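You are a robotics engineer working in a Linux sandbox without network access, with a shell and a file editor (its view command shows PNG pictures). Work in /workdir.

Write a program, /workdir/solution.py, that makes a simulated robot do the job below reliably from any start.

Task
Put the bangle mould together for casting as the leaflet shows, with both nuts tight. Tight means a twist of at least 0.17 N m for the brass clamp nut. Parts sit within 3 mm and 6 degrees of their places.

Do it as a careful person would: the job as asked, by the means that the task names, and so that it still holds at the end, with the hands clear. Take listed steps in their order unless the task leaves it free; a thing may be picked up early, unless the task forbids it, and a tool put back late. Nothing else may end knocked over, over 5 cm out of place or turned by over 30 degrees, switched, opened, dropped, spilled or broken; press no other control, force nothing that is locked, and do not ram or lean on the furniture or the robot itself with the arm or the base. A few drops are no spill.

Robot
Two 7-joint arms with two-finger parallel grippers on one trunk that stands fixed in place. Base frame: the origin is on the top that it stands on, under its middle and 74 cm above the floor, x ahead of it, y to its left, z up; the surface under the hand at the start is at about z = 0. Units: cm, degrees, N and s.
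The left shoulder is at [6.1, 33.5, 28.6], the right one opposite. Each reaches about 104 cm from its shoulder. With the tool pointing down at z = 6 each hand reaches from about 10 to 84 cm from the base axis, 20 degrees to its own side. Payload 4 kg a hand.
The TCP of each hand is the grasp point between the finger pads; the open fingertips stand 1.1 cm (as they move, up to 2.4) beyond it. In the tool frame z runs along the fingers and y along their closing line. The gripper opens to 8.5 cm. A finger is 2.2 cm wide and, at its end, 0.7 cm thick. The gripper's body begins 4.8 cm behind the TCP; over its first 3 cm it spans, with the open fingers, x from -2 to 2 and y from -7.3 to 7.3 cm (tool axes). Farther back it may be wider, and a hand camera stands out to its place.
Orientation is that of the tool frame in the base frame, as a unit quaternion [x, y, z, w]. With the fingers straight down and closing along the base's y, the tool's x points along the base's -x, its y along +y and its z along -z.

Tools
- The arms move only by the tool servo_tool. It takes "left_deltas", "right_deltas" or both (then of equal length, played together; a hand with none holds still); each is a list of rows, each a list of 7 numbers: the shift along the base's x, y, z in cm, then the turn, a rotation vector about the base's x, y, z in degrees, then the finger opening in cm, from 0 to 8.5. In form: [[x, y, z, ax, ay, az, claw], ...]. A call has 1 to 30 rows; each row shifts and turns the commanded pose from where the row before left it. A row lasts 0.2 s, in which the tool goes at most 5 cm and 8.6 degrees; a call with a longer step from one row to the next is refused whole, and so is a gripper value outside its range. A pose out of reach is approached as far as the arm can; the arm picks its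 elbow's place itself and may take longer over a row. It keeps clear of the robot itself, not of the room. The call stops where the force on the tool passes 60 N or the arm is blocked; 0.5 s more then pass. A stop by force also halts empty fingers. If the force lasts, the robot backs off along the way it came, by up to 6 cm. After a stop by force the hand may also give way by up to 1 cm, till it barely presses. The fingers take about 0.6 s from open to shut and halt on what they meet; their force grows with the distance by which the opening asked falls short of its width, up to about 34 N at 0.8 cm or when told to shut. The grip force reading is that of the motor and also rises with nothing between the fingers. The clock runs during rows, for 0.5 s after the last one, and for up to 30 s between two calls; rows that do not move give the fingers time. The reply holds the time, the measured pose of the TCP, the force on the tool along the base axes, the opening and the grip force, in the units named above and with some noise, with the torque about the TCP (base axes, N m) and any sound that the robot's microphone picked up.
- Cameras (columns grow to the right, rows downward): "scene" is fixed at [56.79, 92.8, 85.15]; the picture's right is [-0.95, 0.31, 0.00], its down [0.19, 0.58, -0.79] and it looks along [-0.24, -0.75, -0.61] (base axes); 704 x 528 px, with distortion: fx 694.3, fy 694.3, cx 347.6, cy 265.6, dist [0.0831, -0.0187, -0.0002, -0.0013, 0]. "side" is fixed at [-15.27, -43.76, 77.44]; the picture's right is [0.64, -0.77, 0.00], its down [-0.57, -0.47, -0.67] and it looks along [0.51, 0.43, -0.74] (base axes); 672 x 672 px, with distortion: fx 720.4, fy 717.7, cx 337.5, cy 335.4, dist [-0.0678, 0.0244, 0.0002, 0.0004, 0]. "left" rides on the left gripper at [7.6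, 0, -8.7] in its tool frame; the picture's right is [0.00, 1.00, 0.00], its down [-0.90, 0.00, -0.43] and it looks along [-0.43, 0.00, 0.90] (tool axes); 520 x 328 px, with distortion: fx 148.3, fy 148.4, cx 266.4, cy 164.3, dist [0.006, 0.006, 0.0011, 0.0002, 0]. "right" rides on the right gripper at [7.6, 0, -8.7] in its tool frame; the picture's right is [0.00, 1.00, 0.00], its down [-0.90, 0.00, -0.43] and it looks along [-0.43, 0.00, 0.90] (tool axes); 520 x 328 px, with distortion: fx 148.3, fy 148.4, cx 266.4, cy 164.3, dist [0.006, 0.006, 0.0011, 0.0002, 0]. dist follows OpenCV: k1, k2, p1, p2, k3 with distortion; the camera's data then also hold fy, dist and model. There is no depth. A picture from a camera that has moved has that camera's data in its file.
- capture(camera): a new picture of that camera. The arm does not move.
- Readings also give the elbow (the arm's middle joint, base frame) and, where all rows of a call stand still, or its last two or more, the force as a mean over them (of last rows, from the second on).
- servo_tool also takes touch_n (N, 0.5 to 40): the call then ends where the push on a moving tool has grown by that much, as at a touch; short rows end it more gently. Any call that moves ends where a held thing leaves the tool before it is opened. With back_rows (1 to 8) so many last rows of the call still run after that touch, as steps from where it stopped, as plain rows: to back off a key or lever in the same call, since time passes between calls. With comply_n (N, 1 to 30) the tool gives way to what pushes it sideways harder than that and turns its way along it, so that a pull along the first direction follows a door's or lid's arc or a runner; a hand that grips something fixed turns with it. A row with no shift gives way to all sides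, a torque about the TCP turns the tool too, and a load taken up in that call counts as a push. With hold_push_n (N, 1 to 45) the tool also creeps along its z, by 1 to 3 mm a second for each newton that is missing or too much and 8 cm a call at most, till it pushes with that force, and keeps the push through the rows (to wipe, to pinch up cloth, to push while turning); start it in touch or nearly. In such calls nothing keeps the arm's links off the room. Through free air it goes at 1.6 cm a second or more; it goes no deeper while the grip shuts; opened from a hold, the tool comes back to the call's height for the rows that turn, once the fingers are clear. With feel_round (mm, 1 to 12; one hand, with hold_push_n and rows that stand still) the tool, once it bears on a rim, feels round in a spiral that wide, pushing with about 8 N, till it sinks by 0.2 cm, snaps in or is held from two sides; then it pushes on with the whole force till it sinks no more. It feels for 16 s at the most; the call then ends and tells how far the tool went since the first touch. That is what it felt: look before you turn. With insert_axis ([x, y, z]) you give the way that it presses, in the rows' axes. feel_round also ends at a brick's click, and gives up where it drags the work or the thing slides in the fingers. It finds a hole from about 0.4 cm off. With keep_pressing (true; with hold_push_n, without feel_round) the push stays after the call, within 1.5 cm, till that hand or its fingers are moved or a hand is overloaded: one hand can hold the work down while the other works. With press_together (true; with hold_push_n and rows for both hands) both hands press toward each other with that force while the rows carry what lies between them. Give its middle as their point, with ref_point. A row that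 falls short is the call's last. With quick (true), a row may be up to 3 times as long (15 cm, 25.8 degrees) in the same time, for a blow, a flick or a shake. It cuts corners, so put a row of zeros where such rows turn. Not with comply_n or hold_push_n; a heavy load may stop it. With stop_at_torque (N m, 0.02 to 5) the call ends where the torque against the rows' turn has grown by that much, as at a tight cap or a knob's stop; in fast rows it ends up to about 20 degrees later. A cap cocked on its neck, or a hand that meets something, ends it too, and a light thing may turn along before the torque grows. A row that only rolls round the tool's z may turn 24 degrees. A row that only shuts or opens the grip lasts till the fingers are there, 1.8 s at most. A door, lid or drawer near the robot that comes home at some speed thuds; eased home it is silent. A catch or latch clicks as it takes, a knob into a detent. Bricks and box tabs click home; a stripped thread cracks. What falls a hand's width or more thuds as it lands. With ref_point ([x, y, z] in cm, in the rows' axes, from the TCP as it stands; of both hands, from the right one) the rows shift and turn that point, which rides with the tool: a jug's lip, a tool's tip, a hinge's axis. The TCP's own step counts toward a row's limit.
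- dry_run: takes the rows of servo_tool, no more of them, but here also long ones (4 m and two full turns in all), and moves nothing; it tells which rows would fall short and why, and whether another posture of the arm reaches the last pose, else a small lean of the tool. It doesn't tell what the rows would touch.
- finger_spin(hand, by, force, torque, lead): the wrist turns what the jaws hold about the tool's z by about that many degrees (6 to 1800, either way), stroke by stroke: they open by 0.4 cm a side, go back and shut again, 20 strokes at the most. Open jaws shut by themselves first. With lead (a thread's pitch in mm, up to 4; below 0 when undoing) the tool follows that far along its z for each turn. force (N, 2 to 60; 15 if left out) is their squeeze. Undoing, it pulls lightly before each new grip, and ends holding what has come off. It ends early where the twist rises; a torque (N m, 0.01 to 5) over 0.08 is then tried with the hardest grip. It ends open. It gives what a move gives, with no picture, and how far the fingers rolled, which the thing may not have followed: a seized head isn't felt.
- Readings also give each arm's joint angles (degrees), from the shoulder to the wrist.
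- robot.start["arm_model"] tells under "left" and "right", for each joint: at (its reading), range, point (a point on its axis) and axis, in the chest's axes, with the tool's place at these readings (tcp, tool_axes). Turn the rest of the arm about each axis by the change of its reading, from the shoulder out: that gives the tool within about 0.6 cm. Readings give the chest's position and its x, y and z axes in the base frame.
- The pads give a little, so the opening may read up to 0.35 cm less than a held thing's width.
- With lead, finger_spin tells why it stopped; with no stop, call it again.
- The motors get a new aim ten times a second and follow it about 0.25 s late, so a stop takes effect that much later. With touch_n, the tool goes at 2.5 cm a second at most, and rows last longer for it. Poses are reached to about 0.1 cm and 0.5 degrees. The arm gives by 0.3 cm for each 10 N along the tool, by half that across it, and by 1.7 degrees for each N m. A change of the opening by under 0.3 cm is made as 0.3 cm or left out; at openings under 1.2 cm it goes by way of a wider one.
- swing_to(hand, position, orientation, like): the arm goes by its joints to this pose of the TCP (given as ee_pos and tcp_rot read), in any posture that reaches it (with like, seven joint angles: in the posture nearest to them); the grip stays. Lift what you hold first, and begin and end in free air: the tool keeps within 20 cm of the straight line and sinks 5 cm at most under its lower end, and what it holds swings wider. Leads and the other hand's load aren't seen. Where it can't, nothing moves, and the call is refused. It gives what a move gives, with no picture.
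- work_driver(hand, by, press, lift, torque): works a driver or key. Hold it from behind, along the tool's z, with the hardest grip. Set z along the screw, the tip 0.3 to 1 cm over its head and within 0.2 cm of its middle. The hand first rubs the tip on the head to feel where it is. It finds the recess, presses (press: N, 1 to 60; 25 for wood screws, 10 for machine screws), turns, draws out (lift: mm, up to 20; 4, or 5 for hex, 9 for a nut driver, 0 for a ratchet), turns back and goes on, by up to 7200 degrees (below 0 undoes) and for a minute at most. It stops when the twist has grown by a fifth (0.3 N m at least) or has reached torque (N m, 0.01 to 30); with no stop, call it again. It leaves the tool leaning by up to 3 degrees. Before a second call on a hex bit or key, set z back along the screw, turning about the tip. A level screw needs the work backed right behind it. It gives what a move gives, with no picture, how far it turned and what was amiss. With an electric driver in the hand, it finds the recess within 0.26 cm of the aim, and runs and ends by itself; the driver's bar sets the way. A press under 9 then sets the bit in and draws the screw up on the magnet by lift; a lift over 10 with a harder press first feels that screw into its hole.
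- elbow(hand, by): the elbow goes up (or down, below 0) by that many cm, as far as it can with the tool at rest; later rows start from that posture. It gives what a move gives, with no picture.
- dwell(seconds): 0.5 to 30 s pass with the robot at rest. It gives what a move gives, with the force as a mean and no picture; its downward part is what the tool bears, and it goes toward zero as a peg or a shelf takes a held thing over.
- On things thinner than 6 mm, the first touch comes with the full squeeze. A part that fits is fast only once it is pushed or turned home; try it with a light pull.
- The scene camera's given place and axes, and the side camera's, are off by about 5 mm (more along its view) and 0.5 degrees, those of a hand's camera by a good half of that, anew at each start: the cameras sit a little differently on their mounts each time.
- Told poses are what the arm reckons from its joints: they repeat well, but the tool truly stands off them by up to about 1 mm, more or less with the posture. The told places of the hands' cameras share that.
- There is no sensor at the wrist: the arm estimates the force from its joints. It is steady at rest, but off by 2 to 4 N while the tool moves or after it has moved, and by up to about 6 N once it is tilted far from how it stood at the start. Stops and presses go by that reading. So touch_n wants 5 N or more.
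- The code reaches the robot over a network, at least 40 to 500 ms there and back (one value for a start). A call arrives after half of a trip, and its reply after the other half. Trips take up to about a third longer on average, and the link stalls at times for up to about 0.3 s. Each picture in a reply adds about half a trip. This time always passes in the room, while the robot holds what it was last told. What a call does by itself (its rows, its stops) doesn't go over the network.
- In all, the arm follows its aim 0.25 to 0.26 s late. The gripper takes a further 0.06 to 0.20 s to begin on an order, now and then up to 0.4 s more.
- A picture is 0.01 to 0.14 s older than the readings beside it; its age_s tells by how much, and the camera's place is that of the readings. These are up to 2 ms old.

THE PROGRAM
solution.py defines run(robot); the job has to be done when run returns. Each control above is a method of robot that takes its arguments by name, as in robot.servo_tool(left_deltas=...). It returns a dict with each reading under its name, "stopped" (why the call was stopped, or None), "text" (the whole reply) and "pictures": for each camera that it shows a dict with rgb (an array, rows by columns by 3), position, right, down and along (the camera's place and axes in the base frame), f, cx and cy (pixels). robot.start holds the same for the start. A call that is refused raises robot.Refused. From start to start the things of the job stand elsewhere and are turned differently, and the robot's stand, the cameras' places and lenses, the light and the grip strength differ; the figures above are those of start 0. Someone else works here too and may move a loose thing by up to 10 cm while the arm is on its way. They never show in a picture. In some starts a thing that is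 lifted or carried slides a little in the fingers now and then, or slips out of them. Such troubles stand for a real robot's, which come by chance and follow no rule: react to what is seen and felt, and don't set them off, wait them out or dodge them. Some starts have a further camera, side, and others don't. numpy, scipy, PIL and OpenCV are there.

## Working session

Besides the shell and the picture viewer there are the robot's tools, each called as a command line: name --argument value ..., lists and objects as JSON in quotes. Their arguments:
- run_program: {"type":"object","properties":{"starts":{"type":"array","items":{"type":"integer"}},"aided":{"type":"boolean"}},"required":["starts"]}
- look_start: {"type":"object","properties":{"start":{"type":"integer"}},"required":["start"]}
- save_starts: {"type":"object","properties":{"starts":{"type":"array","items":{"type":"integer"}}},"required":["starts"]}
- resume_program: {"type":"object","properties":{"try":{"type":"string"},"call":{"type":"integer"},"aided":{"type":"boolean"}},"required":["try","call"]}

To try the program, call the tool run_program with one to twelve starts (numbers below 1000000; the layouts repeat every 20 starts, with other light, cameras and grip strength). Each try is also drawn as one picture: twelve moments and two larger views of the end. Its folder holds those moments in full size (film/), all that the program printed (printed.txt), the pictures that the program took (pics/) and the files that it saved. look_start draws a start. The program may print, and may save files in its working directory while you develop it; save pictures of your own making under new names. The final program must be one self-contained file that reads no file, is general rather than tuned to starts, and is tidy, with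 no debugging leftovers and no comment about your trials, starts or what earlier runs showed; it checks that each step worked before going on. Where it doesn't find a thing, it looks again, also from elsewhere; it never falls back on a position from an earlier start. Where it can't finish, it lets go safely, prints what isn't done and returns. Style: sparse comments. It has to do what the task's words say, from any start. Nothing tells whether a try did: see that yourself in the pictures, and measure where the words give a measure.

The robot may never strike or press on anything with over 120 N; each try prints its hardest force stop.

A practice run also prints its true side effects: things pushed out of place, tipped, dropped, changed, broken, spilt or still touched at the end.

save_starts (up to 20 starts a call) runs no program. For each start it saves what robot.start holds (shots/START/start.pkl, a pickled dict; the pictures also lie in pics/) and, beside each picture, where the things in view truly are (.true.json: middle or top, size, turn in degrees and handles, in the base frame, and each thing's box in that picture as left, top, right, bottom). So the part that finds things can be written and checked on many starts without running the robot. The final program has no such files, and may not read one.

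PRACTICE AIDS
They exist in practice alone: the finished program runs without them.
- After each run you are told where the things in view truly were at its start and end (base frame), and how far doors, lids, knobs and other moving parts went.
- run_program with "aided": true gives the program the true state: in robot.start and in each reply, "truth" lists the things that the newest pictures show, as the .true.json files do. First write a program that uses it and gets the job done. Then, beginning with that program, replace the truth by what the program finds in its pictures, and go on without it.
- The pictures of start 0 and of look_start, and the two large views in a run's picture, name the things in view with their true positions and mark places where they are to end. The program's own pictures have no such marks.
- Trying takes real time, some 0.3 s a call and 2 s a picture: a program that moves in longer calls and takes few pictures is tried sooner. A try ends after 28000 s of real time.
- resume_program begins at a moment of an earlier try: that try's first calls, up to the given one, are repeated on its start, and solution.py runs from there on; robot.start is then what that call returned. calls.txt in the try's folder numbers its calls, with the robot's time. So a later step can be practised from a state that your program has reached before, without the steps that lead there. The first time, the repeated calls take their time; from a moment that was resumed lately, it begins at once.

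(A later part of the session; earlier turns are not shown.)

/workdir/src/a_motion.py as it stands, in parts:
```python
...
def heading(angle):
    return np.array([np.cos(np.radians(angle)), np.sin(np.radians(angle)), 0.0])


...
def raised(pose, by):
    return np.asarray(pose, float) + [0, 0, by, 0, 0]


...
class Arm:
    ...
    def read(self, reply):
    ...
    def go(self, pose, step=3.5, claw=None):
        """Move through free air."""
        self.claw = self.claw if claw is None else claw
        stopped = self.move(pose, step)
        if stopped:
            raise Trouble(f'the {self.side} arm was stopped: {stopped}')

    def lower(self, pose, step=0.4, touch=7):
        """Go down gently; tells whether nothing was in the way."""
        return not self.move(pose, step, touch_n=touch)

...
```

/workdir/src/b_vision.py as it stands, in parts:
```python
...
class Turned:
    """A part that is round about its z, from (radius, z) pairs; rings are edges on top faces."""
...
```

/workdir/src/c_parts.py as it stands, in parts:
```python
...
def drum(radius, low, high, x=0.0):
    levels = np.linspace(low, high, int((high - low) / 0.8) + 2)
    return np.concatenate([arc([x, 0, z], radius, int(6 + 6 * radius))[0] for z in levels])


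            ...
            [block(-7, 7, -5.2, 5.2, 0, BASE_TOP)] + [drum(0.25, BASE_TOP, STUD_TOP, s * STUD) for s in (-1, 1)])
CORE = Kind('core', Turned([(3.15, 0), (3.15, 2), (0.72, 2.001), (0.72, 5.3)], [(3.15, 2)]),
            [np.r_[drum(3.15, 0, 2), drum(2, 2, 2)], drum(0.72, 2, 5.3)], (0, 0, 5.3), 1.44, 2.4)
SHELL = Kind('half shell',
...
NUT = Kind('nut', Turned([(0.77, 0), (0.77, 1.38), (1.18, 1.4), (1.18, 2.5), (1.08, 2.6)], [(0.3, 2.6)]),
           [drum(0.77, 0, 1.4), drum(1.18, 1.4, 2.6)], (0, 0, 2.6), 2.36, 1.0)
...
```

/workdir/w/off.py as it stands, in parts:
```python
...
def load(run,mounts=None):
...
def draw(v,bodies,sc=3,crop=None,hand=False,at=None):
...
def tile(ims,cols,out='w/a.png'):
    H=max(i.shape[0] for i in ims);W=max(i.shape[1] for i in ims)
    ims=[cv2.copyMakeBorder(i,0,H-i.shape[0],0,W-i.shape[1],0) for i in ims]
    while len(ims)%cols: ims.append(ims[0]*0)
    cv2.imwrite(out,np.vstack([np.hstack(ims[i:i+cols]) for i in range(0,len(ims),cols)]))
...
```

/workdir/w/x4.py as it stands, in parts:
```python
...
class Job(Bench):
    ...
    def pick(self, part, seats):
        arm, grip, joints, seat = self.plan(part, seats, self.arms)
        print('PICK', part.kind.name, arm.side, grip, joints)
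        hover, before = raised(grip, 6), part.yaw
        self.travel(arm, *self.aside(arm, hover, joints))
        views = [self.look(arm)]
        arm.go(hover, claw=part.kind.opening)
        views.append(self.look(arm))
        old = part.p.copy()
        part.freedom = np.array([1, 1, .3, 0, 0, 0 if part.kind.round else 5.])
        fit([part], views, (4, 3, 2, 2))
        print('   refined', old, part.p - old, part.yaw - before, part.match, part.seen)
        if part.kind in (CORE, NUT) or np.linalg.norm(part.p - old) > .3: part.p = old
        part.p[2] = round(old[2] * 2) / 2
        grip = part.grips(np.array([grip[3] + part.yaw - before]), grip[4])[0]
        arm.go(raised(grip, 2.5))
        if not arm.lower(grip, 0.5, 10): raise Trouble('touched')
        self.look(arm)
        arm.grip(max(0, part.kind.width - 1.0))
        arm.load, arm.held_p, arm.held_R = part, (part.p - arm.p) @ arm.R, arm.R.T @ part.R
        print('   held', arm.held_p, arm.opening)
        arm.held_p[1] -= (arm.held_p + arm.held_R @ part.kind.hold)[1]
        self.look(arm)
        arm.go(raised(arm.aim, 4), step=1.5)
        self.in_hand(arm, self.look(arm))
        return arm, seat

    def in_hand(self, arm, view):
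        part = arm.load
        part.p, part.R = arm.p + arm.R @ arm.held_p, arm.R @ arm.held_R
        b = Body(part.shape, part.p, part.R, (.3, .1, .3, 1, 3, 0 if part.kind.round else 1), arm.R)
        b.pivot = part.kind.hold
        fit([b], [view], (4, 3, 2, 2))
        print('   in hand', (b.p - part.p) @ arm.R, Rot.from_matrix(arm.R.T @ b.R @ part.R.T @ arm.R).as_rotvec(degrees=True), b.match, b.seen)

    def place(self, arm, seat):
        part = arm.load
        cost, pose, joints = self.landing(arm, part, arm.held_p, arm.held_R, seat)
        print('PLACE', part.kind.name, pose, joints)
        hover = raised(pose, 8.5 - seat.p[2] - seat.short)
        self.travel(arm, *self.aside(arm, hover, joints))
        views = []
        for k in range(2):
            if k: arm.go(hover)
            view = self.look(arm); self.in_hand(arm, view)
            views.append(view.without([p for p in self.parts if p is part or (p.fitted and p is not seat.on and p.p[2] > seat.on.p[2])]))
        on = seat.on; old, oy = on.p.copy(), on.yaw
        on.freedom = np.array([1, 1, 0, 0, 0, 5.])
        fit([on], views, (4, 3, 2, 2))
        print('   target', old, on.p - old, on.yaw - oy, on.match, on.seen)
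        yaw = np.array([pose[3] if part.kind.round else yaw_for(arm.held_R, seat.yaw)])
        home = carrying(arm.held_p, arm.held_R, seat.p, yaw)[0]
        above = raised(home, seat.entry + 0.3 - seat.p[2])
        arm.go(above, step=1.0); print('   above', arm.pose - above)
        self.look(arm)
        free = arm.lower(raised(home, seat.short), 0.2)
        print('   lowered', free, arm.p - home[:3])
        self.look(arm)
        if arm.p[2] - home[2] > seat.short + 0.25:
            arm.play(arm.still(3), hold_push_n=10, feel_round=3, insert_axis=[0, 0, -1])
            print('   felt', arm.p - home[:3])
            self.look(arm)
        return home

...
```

View /workdir/w/a.png

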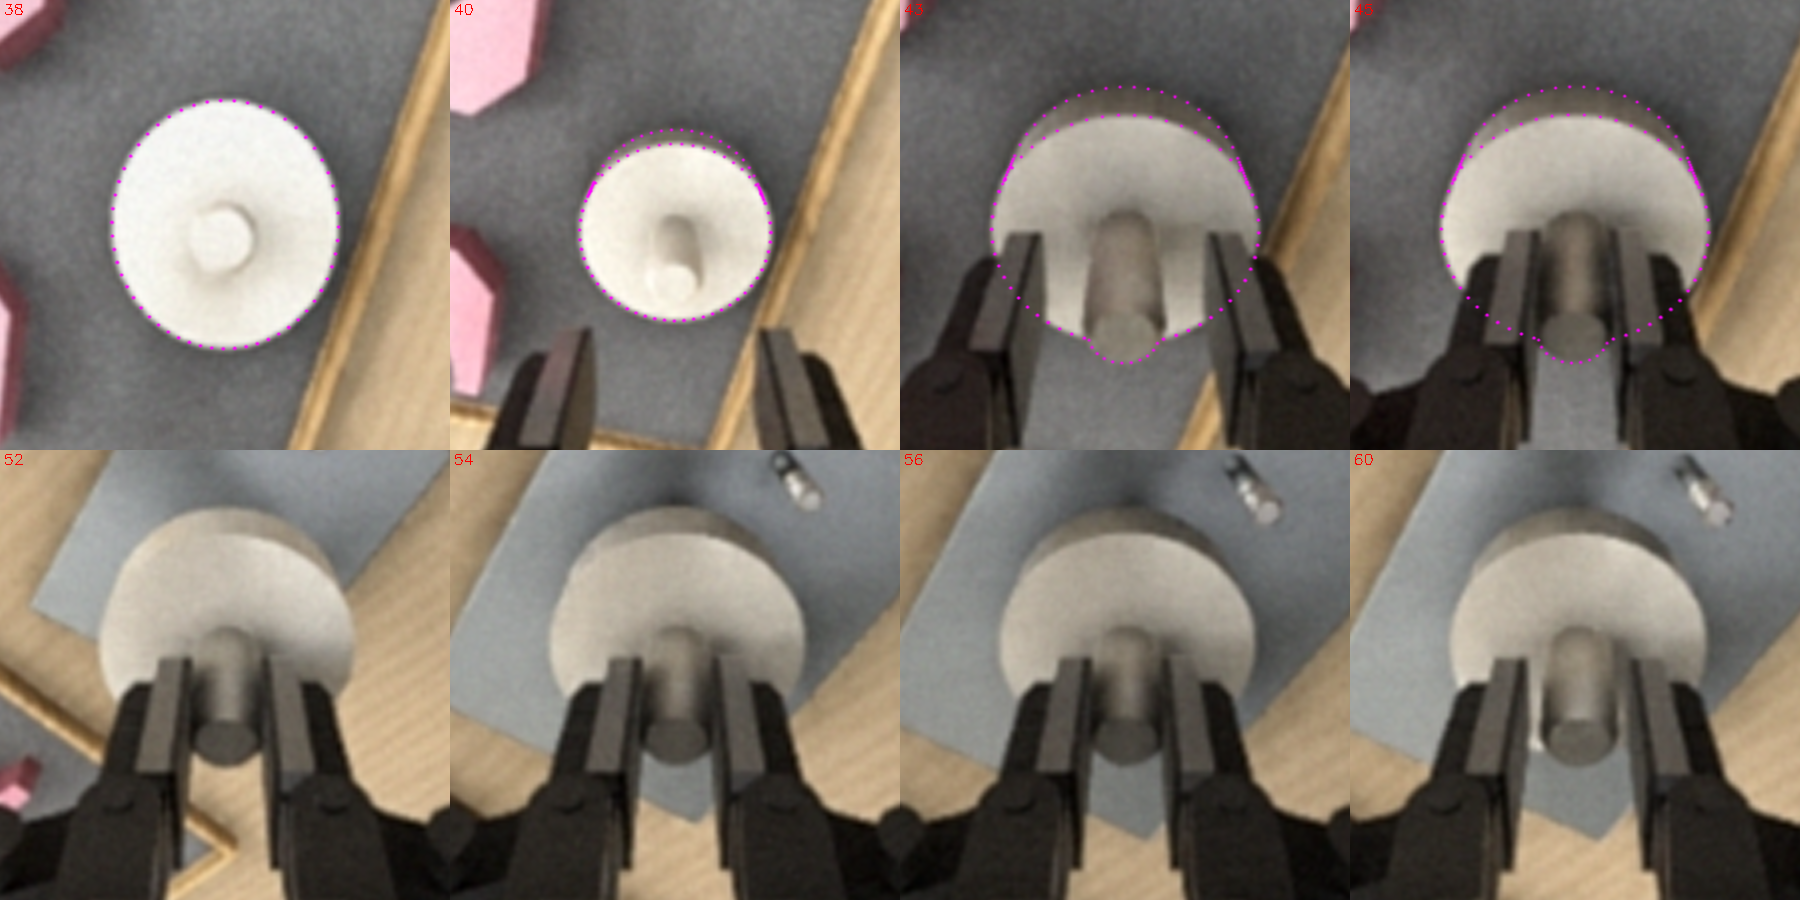

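```bash
cd /workdir; python3 - <<'E'
s=open('src/c_parts.py').read()
s=s.replace("Turned([(3.15, 0), (3.15, 2), (0.72, 2.001), (0.72, 5.3)], [(3.15, 2)])","Turned([(3.12, 0), (3.12, 2), (0.76, 2.001), (0.76, 5.15), (0.65, 5.3)], [(3.12, 2)])").replace("drum(0.72, 2, 5.3)], (0, 0, 5.3), 1.44, 2.4)","drum(0.78, 2, 5.3)], (0, 0, 5.3), 1.55, 2.4)")
open('src/c_parts.py','w').write(s)
s=open('w/x4.py').read()
s=s.replace('''as_rotvec(degrees=True), b.match, b.seen)
''','''as_rotvec(degrees=True), b.match, b.seen)
        d = (b.p - part.p) @ arm.R
        if np.linalg.norm(d) > .3 and b.match > .6: arm.held_p = arm.held_p + d; print('   SLID')
''')
a=s.index("        if arm.p[2] - home[2] > seat.short");b=s.index("        return home")
s=s[:a]+'''        if arm.p[2] - home[2] > seat.short + 0.3 and part.kind is not NUT:
            for k in range(6):
                d = np.r_[.1 * heading(60 * k), 0, 0]
                arm.go(raised(arm.aim, .3)); arm.go(np.r_[(home + d)[:2], arm.aim[2], home[3:]])
                free = arm.lower(raised(home + d, seat.short), .2)
                print('   peck', k, free, arm.p - home[:3])
                if arm.p[2] - home[2] < seat.short + 0.3: break
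'''+s[b:]
s=s.replace("if part.kind in (CORE, NUT) or","if part.kind in (NUT,) or")
open('w/x4.py','w').write(s)
E
cat src/a_motion.py src/b_vision.py src/c_parts.py src/d_plan.py w/x4.py w/dbg.py > solution.py
cat > w/p.sh <<'E'
#!/bin/bash
# usage: p.sh run [from-pattern]
sed -n "/${2:-PICK}/,\$p" runs/$1*/printed.txt | grep -v "capture" | sed -e 's/ T \[[^]]*\]//' -e "s/{'position[^}]*}//" -e 's/servo_tool //' -e 's/ J \[[^]]*\]//' -e 's/(.* hand): the force on the tool changed.*/TOUCH/' | cut -c1-${3:-200}
E
chmod +x w/p.sh
```

```text
(no output)
```

run_program --starts '[7]' --aided true

```text
start 7: the program ran to its end; ended at 295 s after 203 calls; force stops 0; side effects: bm nut0 is still touched; picture: runs/010_start7/film.png
truly, at the start (base frame, cm): mould base plate middle [37.2, -1.5, 2.5], turned 103.0 degrees; mould core middle [29.6, 21.0, 3.2], turned -90.0 degrees; pink half shell middle [39.8, 26.2, 1.5], turned -90.0 degrees; pink half shell middle [39.8, 15.8, 1.5], turned 90.0 degrees; blue mould plate middle [39.8, -25.0, 1.6], turned -90.0 degrees; orange pouring cone middle [28.3, -18.5, 3.1], turned -90.0 degrees; green vent tube middle [31.3, -22.4, 2.5], turned -78.0 degrees; brass clamp nut middle [31.9, -27.0, 1.8], turned 155.0 degrees; brass clamp nut middle [38.4, -34.0, 1.8], turned 63.0 degrees; leaflet middle [61.9, -4.8, 13.3], turned -88.0 degrees; grey felt tray middle [35.8, 21.0, 0.6], turned -90.0 degrees; black felt tray middle [35.8, -25.0, 0.9], turned -90.0 degrees
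truly, at the end (base frame, cm): mould base plate middle [37.2, -1.5, 2.5], turned 103.0 degrees; mould core middle [30.2, 14.4, 3.2], turned -87.0 degrees; pink half shell middle [37.6, -4.4, 2.2], turned -75.0 degrees; pink half shell middle [36.7, 1.4, 2.2], turned 105.0 degrees; blue mould plate middle [37.2, -1.5, 4.3], turned -77.0 degrees; orange pouring cone middle [28.3, -18.5, 3.1], turned -90.0 degrees; green vent tube middle [31.3, -22.4, 2.5], turned -78.0 degrees; brass clamp nut middle [36.1, 3.3, 5.9], turned -160.0 degrees; brass clamp nut middle [38.4, -34.0, 1.8], turned 63.0 degrees; grey felt tray middle [35.8, 21.0, 0.6], turned -90.0 degrees; leaflet middle [61.9, -4.8, 13.3], turned -88.0 degrees; black felt tray middle [35.8, -25.0, 0.9], turned -90.0 degrees
 servo_tool r  [31.83, -27.01, 10.51] F [2.1, -2.0, 0.2] T [0.33, 0.05, -0.09] w 4.3 0.1 J [11, 16, -2, 136, 1, 28, 46]
  #187 capture {'camera': 'right'}
   refined [ 31.9 -27.    0.5] [ 0.04 -0.   -0.03] 0.0 0.6870009491057653 1.0
  #188 280.1 servo_tool r  [31.83, -27.04, 7.06] F [1.3, -1.0, 1.3] T [0.2, 0.12, -0.09] w 4.3 0.2 J [11, 22, -2, 138, 1, 20, 46]
  #189 282.1 servo_tool r {'touch_n': 10} [31.91, -27.02, 4.47] F [1.0, -0.7, 0.7] T [0.4, 0.25, 0.14] w 4.3 0.0 J [12, 27, -1, 139, 2, 14, 46]
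  #190 capture {'camera': 'right'}
  #191 284.0 servo_tool r  [31.92, -27.01, 4.49] F [0.9, -0.7, 1.3] T [0.42, 0.25, 0.13] w 2.48 34.0 J [12, 27, -1, 139, 2, 14, 46]
   held [-0.02 -0.01  3.99] 2.48
  #192 capture {'camera': 'right'}
  #193 285.7 servo_tool r  [31.89, -27.01, 8.52] F [1.2, -2.3, -1.9] T [0.46, 0.18, -0.11] w 2.48 33.9 J [11, 19, -2, 137, 2, 24, 46]
  #194 capture {'camera': 'right'}
   in hand [ 0.14  0.02 -0.25] [ 0.28 -2.06  0.  ] 0.7853306388301619 0.5975609756097561
PLACE nut [ 36.1    3.3    7.99 285.    -0.21] [50.05 37.57  0.   99.45 -0.25 42.86 55.13]
  #195 287.1 servo_tool r  [31.88, -27.0, 11.03] F [2.1, -2.2, -0.8] T [0.56, 0.16, -0.24] w 2.48 34.1 J [10, 15, -3, 135, 1, 30, 46]
  #196 289.3 swing_to r {'position': [37.91272649105559, -3.4589072670928878, 12.490042836628898]} [37.9, -3.48, 12.46] F [0.9, -1.0, -1.4] T [0.33, -0.01, 0.04] w 2.48 33.6 J [42, 30, 0, 104, -1, 46, 63]
  #197 capture {'camera': 'right'}
   in hand [ 0.07  0.04 -0.06] [ 0.11 -1.05 -0.  ] 0.7884835317514804 0.6049382716049383
  #198 290.8 servo_tool r  [36.09, 3.34, 12.48] F [0.3, -1.8, -1.4] T [0.4, 0.0, 0.06] w 2.48 33.7 J [50, 33, 0, 97, 0, 50, 55]
  #199 capture {'camera': 'right'}
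   in hand [ 0.07  0.03 -0.17] [ 0.28 -2.41 -0.  ] 0.8586591969020511 0.6097560975609756
   target [37.19 -1.48  3.2 ] [0.05 0.04 0.  ] 0.18138453353383 0.807262269011264 0.6190476190476191
  #200 292.7 servo_tool r  [36.16, 3.35, 9.28] F [0.8, -0.7, 0.9] T [0.29, -0.08, -0.01] w 2.48 33.6 J [50, 36, 0, 99, 0, 45, 55]
   above [   0.03    0.01   -0.01 -360.05    0.05]
  #201 capture {'camera': 'right'}
  #202 295.0 servo_tool r {'touch_n': 7} [36.13, 3.32, 8.62] F [0.6, -0.6, 1.8] T [0.13, 0.16, 0.05] w 2.48 33.8 J [50, 37, -1, 99, 0, 44, 55] stopped in row 7 (right hand): the force on the tool changed by as much as was asked; the commanded pose now lies on the row's line, as far along as the tool got
   lowered False [-0.   -0.02  0.63]
  #203 capture {'camera': 'right'}
```

```bash
cd /workdir; w/p.sh 010 | grep -v swing_to | grep -v '^  #[0-9]* [0-9.]* [lr]  .*w [0-9.]* 0\.[0-9]$'
```

```text
PICK core left [ 29.6   21.     5.91 105.     0.  ] [ 26.67  24.31   0.   138.75   0.    16.94  48.34]
   refined [29.6  21.    0.55] [ 0.07  0.06 -0.31] 0.0 0.2552483763250945 1.0
  #43 106.8 l {'touch_n': 10} [29.61, 20.98, 5.78] F [-1.3, -0.9, 2.6] w 3.57 0.1
   held [-0.02 -0.    5.29] 0.56
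   in hand [ 0.09 -0.02 -0.17] [0.21 1.15 0.  ] 0.3753397345822762 0.6753246753246753
PLACE core [ 37.21  -1.53   6.49 135.     0.02] [ 47.73  38.62   0.   101.19  -0.    40.21  -2.72]
   in hand [ 0.16 -0.04  0.07] [ 0.33  1.23 -0.  ] 0.3244193022225242 0.6753246753246753
   in hand [-0.49 -0.03  0.2 ] [ 0.39 -3.35 -0.  ] 0.3342442796943581 0.6842105263157895
   target [37.2 -1.5  0. ] [-0.    0.03  0.  ] -0.06569388588674485 0.9283056713698445 0.7753623188405797
   above [-0.    0.04 -0.   -0.18  0.17]
  #56 121.5 l {'touch_n': 7} [37.19, -1.48, 6.49] F [-0.6, -1.2, 3.1] w 0.56 0.1
   lowered True [-0.01  0.02 -0.  ]
PICK half shell left [ 39.8   24.4    4.13 180.     0.  ] [ 14.06  32.56   0.   124.55   0.    22.89 -14.06]
   refined [39.8 29.1  0.5] [-0.    0.04 -0.05] 0.11401809558360299 0.9668304369137664 0.9427083333333334
  #67 133.7 l {'touch_n': 10} [39.75, 24.45, 4.09] F [0.7, -0.8, 1.5] w 4.23 0.0
  #69 135.5 l  [39.77, 24.45, 4.11] F [0.9, -0.9, 1.6] w 2.17 28.9
   held [ 0.   -4.68  3.62] 2.17
  #71 137.1 l  [39.8, 24.44, 8.12] F [-1.8, 1.6, -0.3] w 2.17 29.3
   in hand [-0.03 -0.02  0.  ] [ 0.   -0.16  0.15] 0.8519854750462015 0.5208333333333334
PLACE half shell [ 38.21  -6.06   5.77 192.71  -0.23] [ 50.47  43.05   0.    92.95   0.3   43.9  -63.38]
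  #73 138.6 l  [39.84, 24.41, 10.99] F [-1.7, 0.5, -0.5] w 2.17 28.3
   in hand [-0.07 -0.03  0.07] [-0.04 -0.42  0.03] 0.8608827185067384 0.5208333333333334
  #76 144.0 l  [38.24, -6.04, 12.12] F [-2.8, -0.8, 1.5] w 2.17 28.8
   in hand [-0.01 -0.02  0.  ] [-0.06  0.19  0.23] 0.8580750920725577 0.5208333333333334
   target [37.2  -1.47  0.  ] [-0.06 -0.02  0.  ] -0.016499409542674925 0.8702124082388004 0.7427536231884058
  #78 145.9 l  [38.1, -6.1, 8.89] F [0.7, -0.8, 0.5] w 2.17 29.1
   above [  -0.05   -0.02   -0.03 -360.06    0.12]
  #80 150.2 l {'touch_n': 7} [38.14, -6.16, 5.7] F [0.3, -2.0, 1.5] w 2.17 28.7
   lowered True [-0.01 -0.08  0.88]
PICK half shell left [ 39.82  17.63   4.13 180.24   0.  ] [ 24.23  34.07   0.   120.35   0.    25.58 -24.47]
   refined [39.84 12.93  0.5 ] [-0.03  0.03 -0.08] -0.026845250850129787 0.8976043366899296 0.9322916666666666
  #91 162.6 l {'touch_n': 10} [39.8, 17.66, 4.08] F [-1.4, -0.1, 2.2] w 4.2 0.1
  #93 164.4 l  [39.8, 17.66, 4.1] F [-1.1, -0.2, 2.2] w 2.17 30.5
   held [-0.01  4.69  3.61] 2.17
  #95 166.1 l  [39.77, 17.64, 8.1] F [-0.3, -1.5, -1.1] w 2.17 30.8
   in hand [0.   0.02 0.06] [ 0.13 -0.02 -0.24] 0.858657530475997 0.53125
PLACE half shell [ 36.09   3.08   5.76 192.93  -0.11] [ 44.73  35.89   0.   109.78   0.17  34.27 -57.8 ]
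  #97 167.5 l  [39.79, 17.66, 11.02] F [-0.4, -1.5, -0.8] w 2.17 30.5
TROUBLE the left arm did not get there
  #102 174.6 dwell r {'seconds': 0.5} [29.98, -34.01, 24.97] F [0.4, -0.9, 0.0] w 8.5 0.2
PICK half shell right [ 31.27   2.06   4.73 168.     0.  ] [ 54.03  37.79   0.   108.53   0.01  33.69 -66.04]
   refined [30.3  -2.54  1.1 ] [-0.16 -0.08  0.24] -0.768799283157179 0.5704348411657364 0.9322916666666666
  #109 189.7 r {'touch_n': 10} [31.16, 1.92, 4.6] F [1.1, -1.1, 1.2] w 4.17 0.1
  #111 191.5 r  [31.18, 1.95, 4.63] F [1.1, -0.9, 1.5] w 2.27 33.7
   held [0.01 4.69 3.62] 2.27
  #113 193.2 r  [31.19, 1.97, 8.61] F [0.5, -1.7, -0.4] w 1.15 0.1 stopped in row 4 (right hand): the held thing left the tool; the commanded pose is now the measured one
TROUBLE the right arm was stopped: stopped in row 4 (right hand): the held thing left the tool; the commanded pose is now the measured one
  #117 197.7 dwell r {'seconds': 0.5} [31.16, 1.95, 13.56] F [1.0, -0.4, -0.7] w 8.5 0.0
PICK half shell right [ 30.58   2.68   4.63 171.     0.  ] [ 55.25  37.99   0.   108.36   0.01  33.66 -64.26]
   refined [29.85 -1.96  1.  ] [-0.18 -0.07  0.31] -0.12079887170261827 0.6146382945595379 0.9322916666666666
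  #123 204.9 r {'touch_n': 10} [30.62, 2.69, 4.58] F [0.5, -0.7, 0.5] w 4.23 0.0
  #125 206.8 r  [30.62, 2.7, 4.61] F [0.8, -0.5, 0.4] w 2.24 32.6
   held [-0.02  4.73  3.6 ] 2.24
  #127 208.4 r  [30.6, 2.65, 8.6] F [1.2, -1.7, -1.5] w 2.24 33.0
   in hand [-0.04  0.06 -0.05] [ 0.08  4.09 -1.08] 0.7031900308450992 0.5416666666666666
PLACE half shell [ 36.11   3.1    5.75 192.98   0.12] [ 49.95  39.86   0.   100.43  -0.11  39.81 -36.89]
  #129 209.9 r  [30.52, 2.68, 10.95] F [1.2, -2.0, -2.1] w 2.24 33.2
   in hand [-0.03  0.   -0.15] [-0.07  3.74 -0.42] 0.675490534647639 0.5208333333333334
  #132 213.3 r  [36.14, 3.08, 12.1] F [0.3, -2.0, -0.2] w 2.24 32.6
   in hand [-0.08  0.08 -0.  ] [ 0.22  3.64 -0.74] 0.6642772840259588 0.5416666666666666
   target [37.14 -1.49  0.  ] [ 0.02 -0.03  0.  ] 0.14110149276902462 0.8057928775808891 0.4166666666666667
  #134 215.2 r  [36.08, 3.05, 8.84] F [1.4, -0.9, 0.5] w 2.24 33.0
   above [  -0.05   -0.01   -0.06 -360.02   -0.02]
  #136 218.5 r {'touch_n': 7} [36.11, 3.08, 7.1] F [1.8, -0.6, 1.9] w 2.24 32.6 stopped in row 12 TOUCH
   lowered False [-0.02  0.02  2.3 ]
  #138 219.8 r  [36.1, 3.01, 7.43] F [1.6, -0.5, -0.3] w 2.24 32.8
  #139 220.8 r  [36.13, 3.02, 7.43] F [-1.1, -0.8, 0.6] w 2.24 33.5
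  #140 222.5 r {'touch_n': 7} [36.13, 3.06, 7.07] F [1.2, -0.5, 0.8] w 2.24 33.0 stopped in row 5 TOUCH
   peck 0 False [ 0.   -0.    2.27]
  #141 223.5 r  [36.15, 3.02, 7.34] F [-1.1, -1.0, -1.4] w 2.24 33.2
  #142 224.6 r  [36.16, 3.03, 7.35] F [-2.5, -2.3, -1.6] w 2.24 32.6
  #143 226.1 r {'touch_n': 7} [36.11, 3.11, 7.05] F [-1.6, -2.1, 0.3] w 2.24 32.7 stopped in row 4 TOUCH
   peck 1 False [-0.02  0.05  2.25]
  #144 227.2 r  [36.14, 3.07, 7.29] F [-2.7, -2.0, -1.6] w 2.24 33.2
  #145 228.4 r  [36.13, 3.07, 7.29] F [-2.5, -2.4, -1.4] w 2.24 32.8
  #146 229.9 r {'touch_n': 7} [36.11, 3.16, 7.06] F [-1.7, -2.4, 1.3] w 2.24 33.1 stopped in row 4 TOUCH
   peck 2 False [-0.02  0.1   2.26]
  #147 230.9 r  [36.14, 3.1, 7.24] F [-1.4, -1.7, -1.5] w 2.24 33.5
  #148 232.0 r  [36.14, 3.06, 7.31] F [0.6, -1.7, -0.8] w 2.24 32.7
  #149 233.6 r {'touch_n': 7} [36.12, 3.09, 7.06] F [0.9, -2.1, 1.1] w 2.24 32.5 stopped in row 5 TOUCH
   peck 3 False [-0.01  0.03  2.26]
  #150 234.6 r  [36.13, 3.11, 7.35] F [1.1, -1.8, -1.1] w 2.24 32.5
  #151 235.6 r  [36.13, 2.99, 7.32] F [2.8, -0.3, -1.7] w 2.24 32.8
  #152 237.4 r {'touch_n': 7} [36.18, 3.01, 7.0] F [2.2, -0.8, 0.1] w 2.24 32.4 stopped in row 5 TOUCH
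   peck 4 False [ 0.05 -0.05  2.2 ]
  #153 238.4 r  [36.14, 2.99, 7.29] F [3.4, 0.7, -1.7] w 2.24 32.7
  #154 239.4 r  [36.12, 2.99, 7.32] F [1.5, 2.0, -1.6] w 2.24 32.6
  #155 240.9 r {'touch_n': 7} [36.14, 3.0, 7.05] F [1.4, 0.2, 0.8] w 2.24 32.7 stopped in row 4 TOUCH
   peck 5 False [ 0.01 -0.06  2.25]
PICK plate right [ 39.85 -24.98   3.72 180.     0.  ] [ 13.09  33.15   0.   124.86   0.01  21.99 -13.12]
   refined [ 39.85 -24.98   0.5 ] [-0.07 -0.01 -0.03] 0.05482396363002806 0.8887959388213933 0.9702380952380952
  #165 252.6 r {'touch_n': 10} [39.75, -24.99, 3.71] F [1.2, -0.6, 2.2] w 7.03 0.0
  #167 254.4 r  [39.78, -25.01, 3.74] F [1.5, -0.8, 0.3] w 5.21 33.8
   held [ 0.01 -0.02  3.24] 5.21
  #169 256.1 r  [39.78, -25.01, 7.74] F [1.1, -1.0, -1.7] w 5.21 34.0
   in hand [ 0.16  0.01 -0.05] [-0.04 -1.31 -0.1 ] 0.8427704616009417 0.7440476190476191
PLACE plate [ 37.16  -1.52   6.44 193.12   0.  ] [ 45.11  36.69   0.   105.8    0.01  37.51 -32.  ]
  #171 257.5 r  [39.75, -25.02, 9.99] F [2.0, -1.1, -1.8] w 5.21 33.7
   in hand [ 0.14  0.02 -0.01] [-0.08 -1.1  -0.03] 0.8470824625343437 0.7380952380952381
  #174 261.6 r  [37.2, -1.56, 11.74] F [-0.3, -1.6, -0.1] w 5.21 34.3
   in hand [0.14 0.01 0.  ] [ 0.06 -1.11 -0.03] 0.8286217512007072 0.7380952380952381
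   target [37.16 -1.52  0.  ] [0.02 0.05 0.  ] -0.3450218025866292 0.8851023616979288 0.39492753623188404
  #176 263.1 r  [37.16, -1.5, 10.02] F [1.1, -1.8, 0.8] w 5.21 33.9
   above [  -0.02   -0.02   -0.02 -360.03   -0.11]
  #178 267.8 r {'touch_n': 7} [37.17, -1.47, 6.45] F [0.4, -1.7, 1.0] w 5.21 34.5
   lowered True [-0.01  0.01  0.01]
PICK nut right [ 31.9  -27.     4.53 240.     0.  ] [ 12.74  27.14   0.   139.28   0.03  13.59  47.23]
   refined [ 31.9 -27.    0.5] [ 0.04 -0.   -0.03] 0.0 0.6870009491057653 1.0
  #189 282.1 r {'touch_n': 10} [31.91, -27.02, 4.47] F [1.0, -0.7, 0.7] w 4.3 0.0
  #191 284.0 r  [31.92, -27.01, 4.49] F [0.9, -0.7, 1.3] w 2.48 34.0
   held [-0.02 -0.01  3.99] 2.48
  #193 285.7 r  [31.89, -27.01, 8.52] F [1.2, -2.3, -1.9] w 2.48 33.9
   in hand [ 0.14  0.02 -0.25] [ 0.28 -2.06  0.  ] 0.7853306388301619 0.5975609756097561
PLACE nut [ 36.1    3.3    7.99 285.    -0.21] [50.05 37.57  0.   99.45 -0.25 42.86 55.13]
  #195 287.1 r  [31.88, -27.0, 11.03] F [2.1, -2.2, -0.8] w 2.48 34.1
   in hand [ 0.07  0.04 -0.06] [ 0.11 -1.05 -0.  ] 0.7884835317514804 0.6049382716049383
  #198 290.8 r  [36.09, 3.34, 12.48] F [0.3, -1.8, -1.4] w 2.48 33.7
   in hand [ 0.07  0.03 -0.17] [ 0.28 -2.41 -0.  ] 0.8586591969020511 0.6097560975609756
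   target [37.19 -1.48  3.2 ] [0.05 0.04 0.  ] 0.18138453353383 0.807262269011264 0.6190476190476191
  #200 292.7 r  [36.16, 3.35, 9.28] F [0.8, -0.7, 0.9] w 2.48 33.6
   above [   0.03    0.01   -0.01 -360.05    0.05]
  #202 295.0 r {'touch_n': 7} [36.13, 3.32, 8.62] F [0.6, -0.6, 1.8] w 2.48 33.8 stopped in row 7 TOUCH
   lowered False [-0.   -0.02  0.63]
```

```bash
cd /workdir; cat > w/t13.py <<'E'
exec(open('w/off.py').read())
arms,V,log=load('010');print(list(V))
ks=[79,81,83,85,101,105,107,116,137,157,159,175,177,179,183,197,199,201,203]
ks=[k for k in ks if k in V][:20]
ims=[draw(V[k],[],2,380,at=[37.2,-1.5,3] if k not in(101,105,107,116) else [33,0,2]) for k in ks]
tile(ims,5)
E
python3 w/t13.py; grep -n "#9[89]\|#100" runs/010_start7/printed.txt | cut -c1-420
```

```text
[5, 6, 8, 12, 16, 20, 24, 28, 32, 36, 39, 41, 44, 46, 48, 51, 53, 55, 57, 59, 61, 63, 65, 68, 70, 72, 75, 77, 79, 81, 83, 85, 87, 89, 92, 94, 96, 101, 105, 107, 110, 112, 116, 119, 121, 124, 126, 128, 131, 133, 135, 137, 157, 159, 161, 163, 166, 168, 170, 173, 175, 177, 179, 181, 183, 185, 187, 190, 192, 194, 197, 199, 201, 203]
126:  #98 170.2 swing_to l {'position': [29.26803852081187, 1.5163936067672767, 12.109414554490256]} [30.89, 3.1, 11.99] F [-0.5, -0.4, 1.8] T [0.11, -0.07, 0.06] w 1.19 0.1 J [50, 26, 0, 113, 0, 42, -62] stopped (left hand): the held thing left the tool; the commanded pose is now the measured one
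128:  #99 172.1 servo_tool l  [30.9, 3.12, 11.98] F [-1.2, -1.1, 2.1] T [0.2, -0.16, 0.05] w 8.47 0.1 J [50, 26, 0, 113, 0, 42, -62]
129:  #100 173.3 servo_tool l  [30.91, 3.12, 17.02] F [-1.1, -0.6, -0.3] T [0.02, -0.25, -0.11] w 8.47 0.1 J [50, 20, 0, 109, 0, 50, -62]
```

View /workdir/w/a.png

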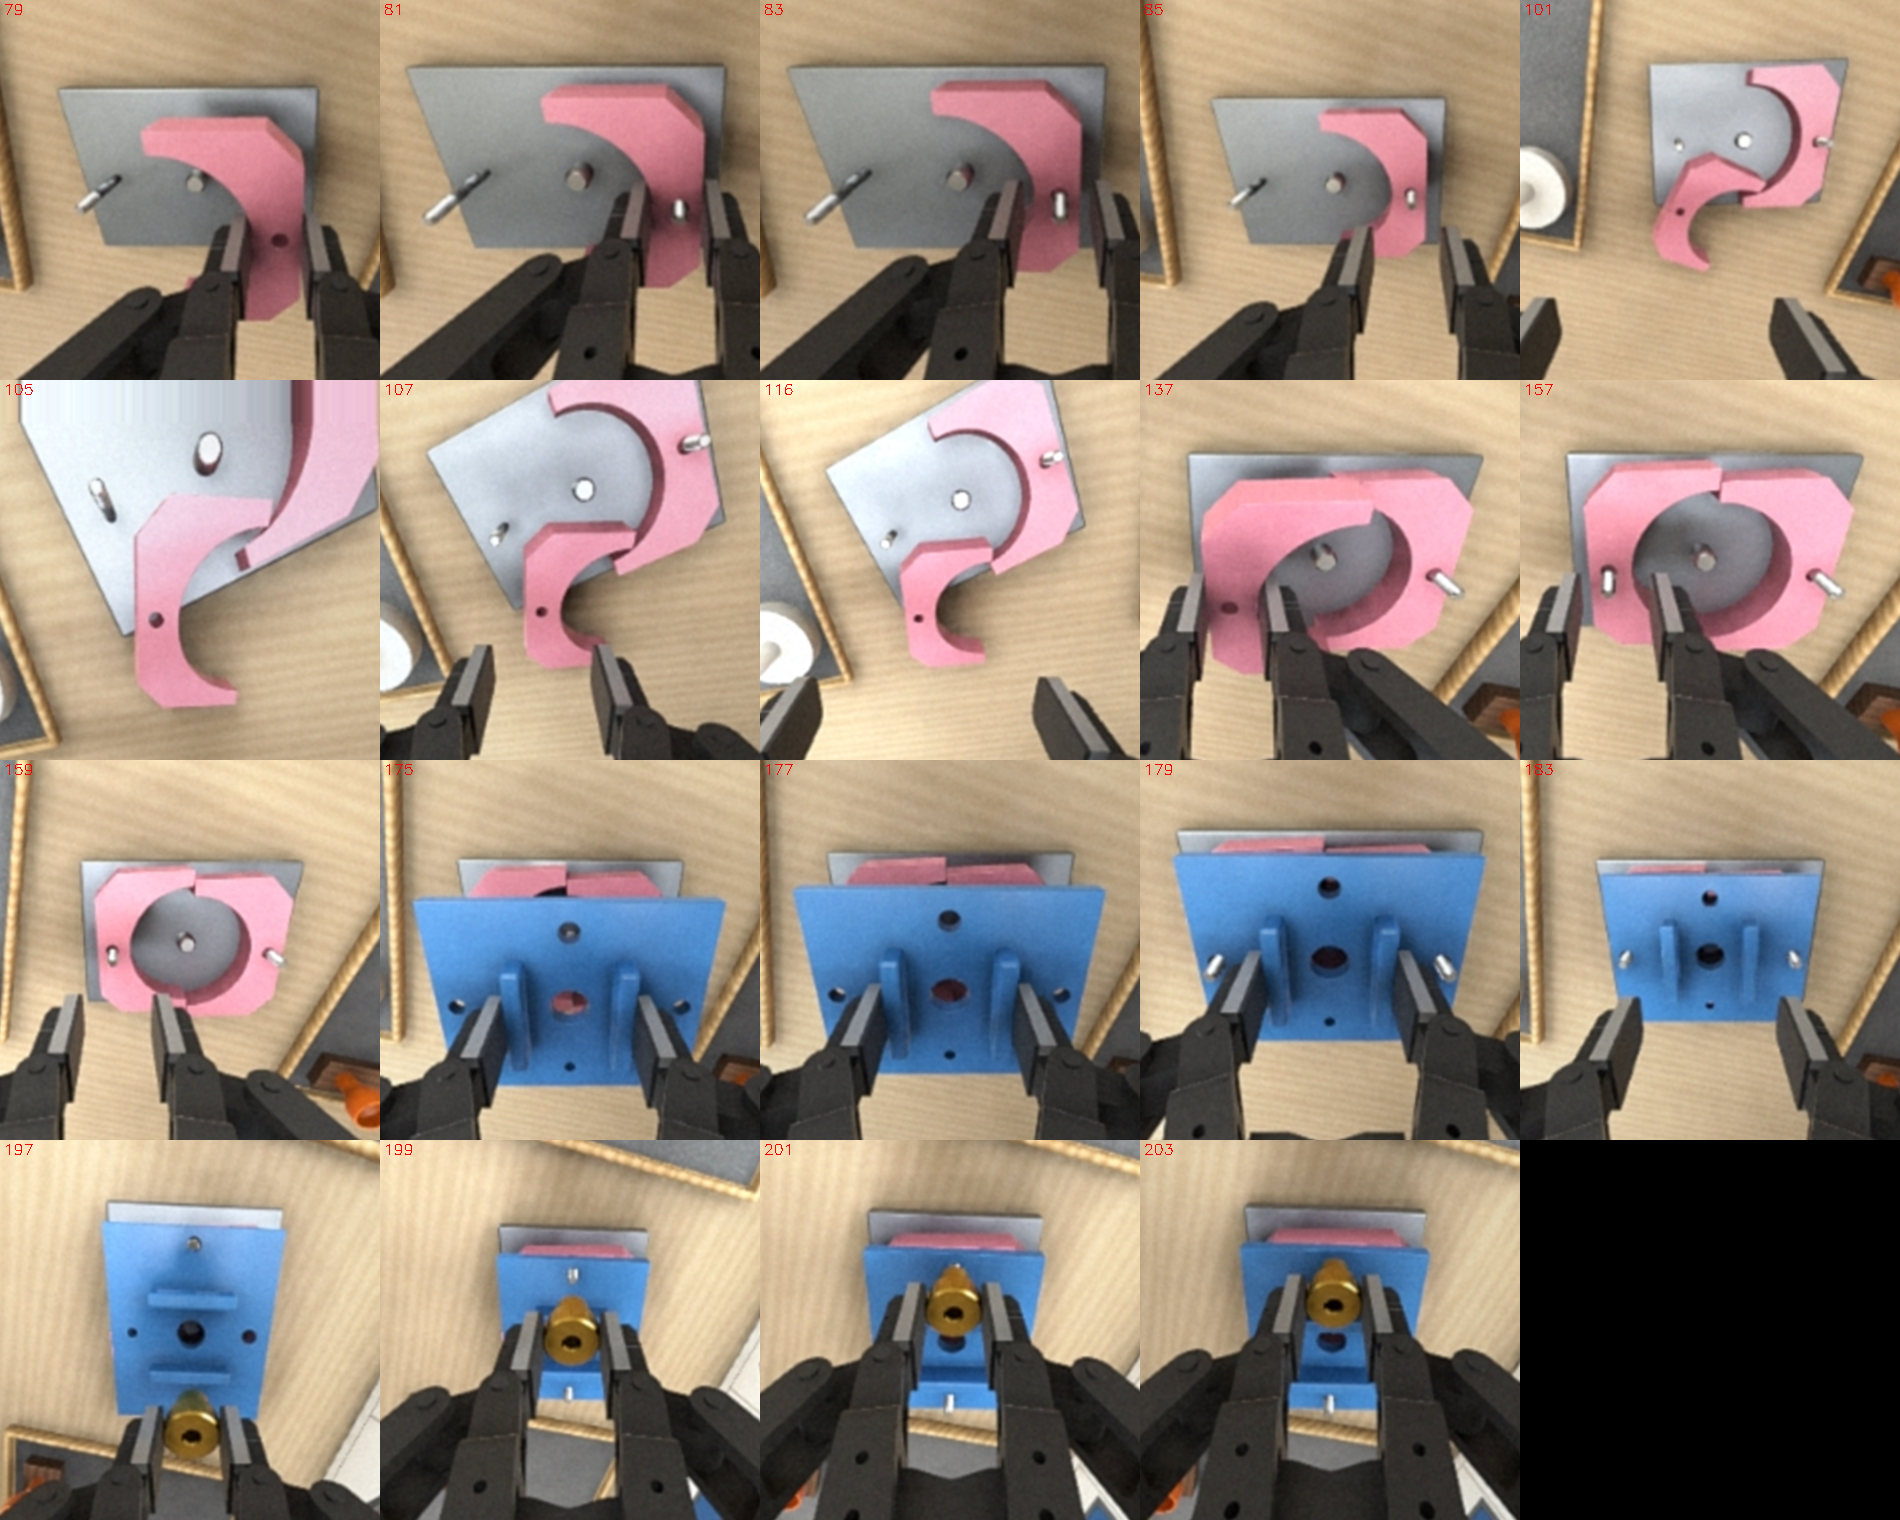

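```bash
cd /workdir; tail -4 runs/010_start7/calls.txt | cut -c1-200; cat > w/x6.py <<'E'
def run(robot):
    print(list(robot.start))
    robot.capture(camera='right')
    for i in range(3):
        o = robot.finger_spin(hand='right', by=1800, force=20, torque=0.22, lead=0.8)
        robot.capture(camera='right')
E
(echo "import numpy as np"; cat w/x6.py w/dbg.py) > solution.py
```

```text
200 292.7 s servo_tool
201 292.9 s capture
202 295.0 s servo_tool
203 295.1 s capture
```

resume_program --try "010_start7" --call 202

```text
start 7: the program ran to its end; ended at 470 s after 7 calls; force stops 0; side effects: none; picture: runs/011_start7/film.png
truly, at the start (base frame, cm): mould base plate middle [37.2, -1.5, 2.5], turned 103.0 degrees; mould core middle [29.6, 21.0, 3.2], turned -90.0 degrees; pink half shell middle [39.8, 26.2, 1.5], turned -90.0 degrees; pink half shell middle [39.8, 15.8, 1.5], turned 90.0 degrees; blue mould plate middle [39.8, -25.0, 1.6], turned -90.0 degrees; orange pouring cone middle [28.3, -18.5, 3.1], turned -90.0 degrees; green vent tube middle [31.3, -22.4, 2.5], turned -78.0 degrees; brass clamp nut middle [31.9, -27.0, 1.8], turned 155.0 degrees; brass clamp nut middle [38.4, -34.0, 1.8], turned 63.0 degrees; leaflet middle [61.9, -4.8, 13.3], turned -88.0 degrees; grey felt tray middle [35.8, 21.0, 0.6], turned -90.0 degrees; black felt tray middle [35.8, -25.0, 0.9], turned -90.0 degrees
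truly, at the end (base frame, cm): mould base plate middle [37.2, -1.5, 2.5], turned 103.0 degrees; mould core middle [30.2, 14.4, 3.2], turned -87.0 degrees; pink half shell middle [37.7, -4.3, 2.2], turned -75.0 degrees; pink half shell middle [36.7, 1.4, 2.2], turned 105.0 degrees; blue mould plate middle [37.2, -1.5, 4.3], turned -77.0 degrees; orange pouring cone middle [28.3, -18.5, 3.1], turned -90.0 degrees; green vent tube middle [31.3, -22.4, 2.5], turned -78.0 degrees; brass clamp nut middle [36.1, 3.3, 5.3], turned -179.0 degrees; brass clamp nut middle [38.4, -34.0, 1.8], turned 63.0 degrees; grey felt tray middle [35.8, 21.0, 0.6], turned -90.0 degrees; leaflet middle [61.9, -4.8, 13.3], turned -88.0 degrees; black felt tray middle [35.8, -25.0, 0.9], turned -90.0 degrees
['stopped', 'text', 't', 'left_ee_pos', 'left_tcp_rot', 'left_contact_force', 'left_wrist_torque', 'left_gripper_width', 'left_grip_force', 'left_joint angles', 'left_elbow', 'right_ee_pos', 'right_tcp_rot', 'right_contact_force', 'right_wrist_torque', 'right_gripper_width', 'right_grip_force', 'right_joint angles', 'right_elbow', "right joints allow a turn about the tool's z of", 'chest position', 'chest axes', 'stopped in row 7 (right hand)', 'pictures', 'arm_model']
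  #1 capture {'camera': 'right'}
  #2 359.1 finger_spin r {'by': 1800, 'force': 20, 'torque': 0.22, 'lead': 0.8} [36.13, 3.37, 8.39] F [0.6, -1.1, -0.1] T [0.33, 0.21, 0.03] w 3.81 0.0 J [80, 44, 48, 101, -40, 53, -171] fingers rolled: 980.0 strokes: 6
  #3 capture {'camera': 'right'}
  #4 431.0 finger_spin r {'by': 1800, 'force': 20, 'torque': 0.22, 'lead': 0.8} [36.11, 3.36, 8.08] F [1.9, -2.3, -0.7] T [0.55, 0.21, 0.02] w 3.71 0.0 J [80, 44, 46, 101, -38, 52, -173] fingers rolled: 900.0 strokes: 6
  #5 capture {'camera': 'right'}
  #6 469.5 finger_spin r {'by': 1800, 'force': 20, 'torque': 0.22, 'lead': 0.8} [36.12, 3.35, 7.9] F [1.7, -0.8, 0.1] T [0.29, 0.17, 0.25] w 3.53 0.0 J [66, 39, 22, 100, -18, 45, -101] fingers rolled: 310.0 strokes: 4 stopped: the twist at the wrist rose to the torque asked for
  #7 capture {'camera': 'right'}
```

```bash
cd /workdir; python3 - <<'E'
import pickle
log=pickle.load(open('runs/011_start7/log.pkl','rb'))
for i in (2,6):
    o=log[i][2];print({k:v for k,v in o.items() if not k.startswith(('left','chest'))and k!='text'})
E
cat runs/011_start7/calls.txt | tail -8
```

```text
{'stopped': None, 't': 359.1, 'right_ee_pos': [36.13, 3.37, 8.39], 'right_tcp_rot': [-0.215, 0.977, -0.003, 0.007], 'right_contact_force': [0.6, -1.1, -0.1], 'right_mean force': [0.59, -1.17, -0.24], 'right_wrist_torque': [0.33, 0.21, 0.03], 'right_gripper_width': 3.81, 'right_grip_force': 0.0, 'right_joint angles': [80.5, 44.3, 47.8, 100.7, -39.6, 52.7, -171.2], 'right_elbow': [11.69, -3.8, 58.29], 'fingers rolled': 980.0, 'strokes': 6, 'pictures': {}}
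{'stopped': 'the twist at the wrist rose to the torque asked for', 't': 469.5, 'right_ee_pos': [36.12, 3.35, 7.9], 'right_tcp_rot': [0.841, -0.542, 0.012, 0.002], 'right_contact_force': [1.7, -0.8, 0.1], 'right_mean force': [1.67, -0.85, -0.04], 'right_wrist_torque': [0.29, 0.17, 0.25], 'right_gripper_width': 3.53, 'right_grip_force': 0.0, 'right_joint angles': [65.6, 38.9, 22.3, 99.8, -17.8, 44.8, -100.7], 'right_elbow': [17.51, -8.99, 61.21], 'fingers rolled': 310.0, 'strokes': 4, 'pictures': {}}
202 295.0 s servo_tool
203 295.1 s capture
204 359.1 s finger_spin
205 359.2 s capture
206 431.0 s finger_spin
207 431.2 s capture
208 469.5 s finger_spin
209 469.6 s capture
```

View /workdir/runs/011_start7/film.png

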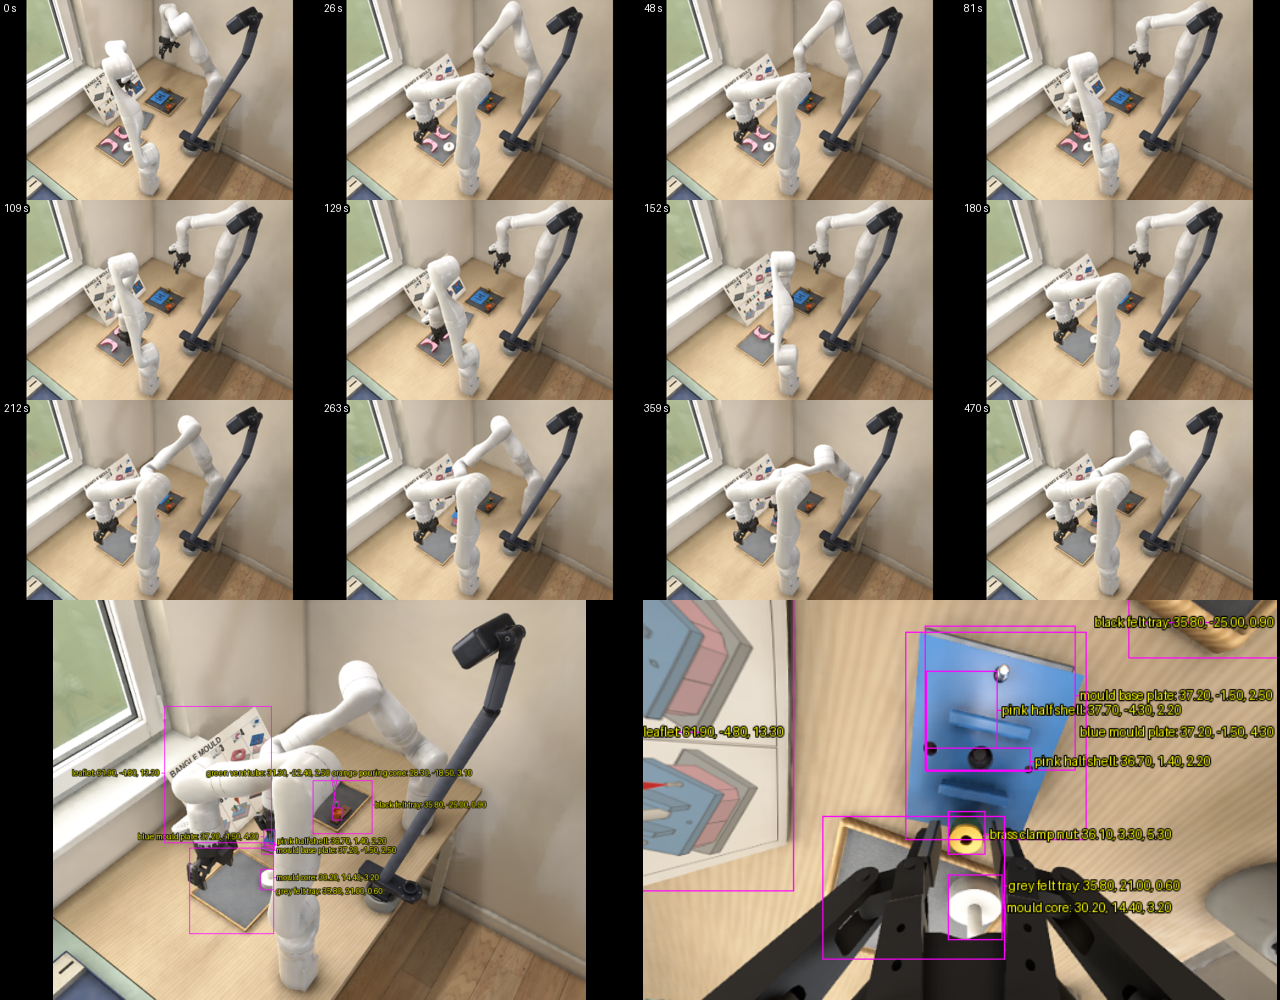

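```bash
cd /workdir; cat > w/x6.py <<'E'
def run(robot):
    def tell():
        robot.capture(camera='right'); o = robot.dwell(seconds=.5)
        print('TRUE', [(t['name'][-9:], t['centre'], t['yaw'], t['tilt']) for t in o['truth'] if t['name'] in ('brass clamp nut', 'mould base plate', 'blue mould plate') and t['centre'][1] > -10])
    robot.servo_tool(right_deltas=[[0, 0, 0, 0, 0, 0, 3.6]] * 3)
    tell()
    robot.servo_tool(right_deltas=[[0, 0, 0, 0, 0, 15, 3.6]] * 4)
    for i in range(4):
        o = robot.finger_spin(hand='right', by=1800, force=15, torque=0.1, lead=1.0)
        tell()
        if o['stopped']: break
    for t in (.17, .25, .32, .4, .55, .8, 1.2):
        o = robot.finger_spin(hand='right', by=90, force=15, torque=t, lead=1.0)
        tell()
E
(echo "import numpy as np"; cat w/x6.py w/dbg.py) > solution.py
```

```text
(no output)
```

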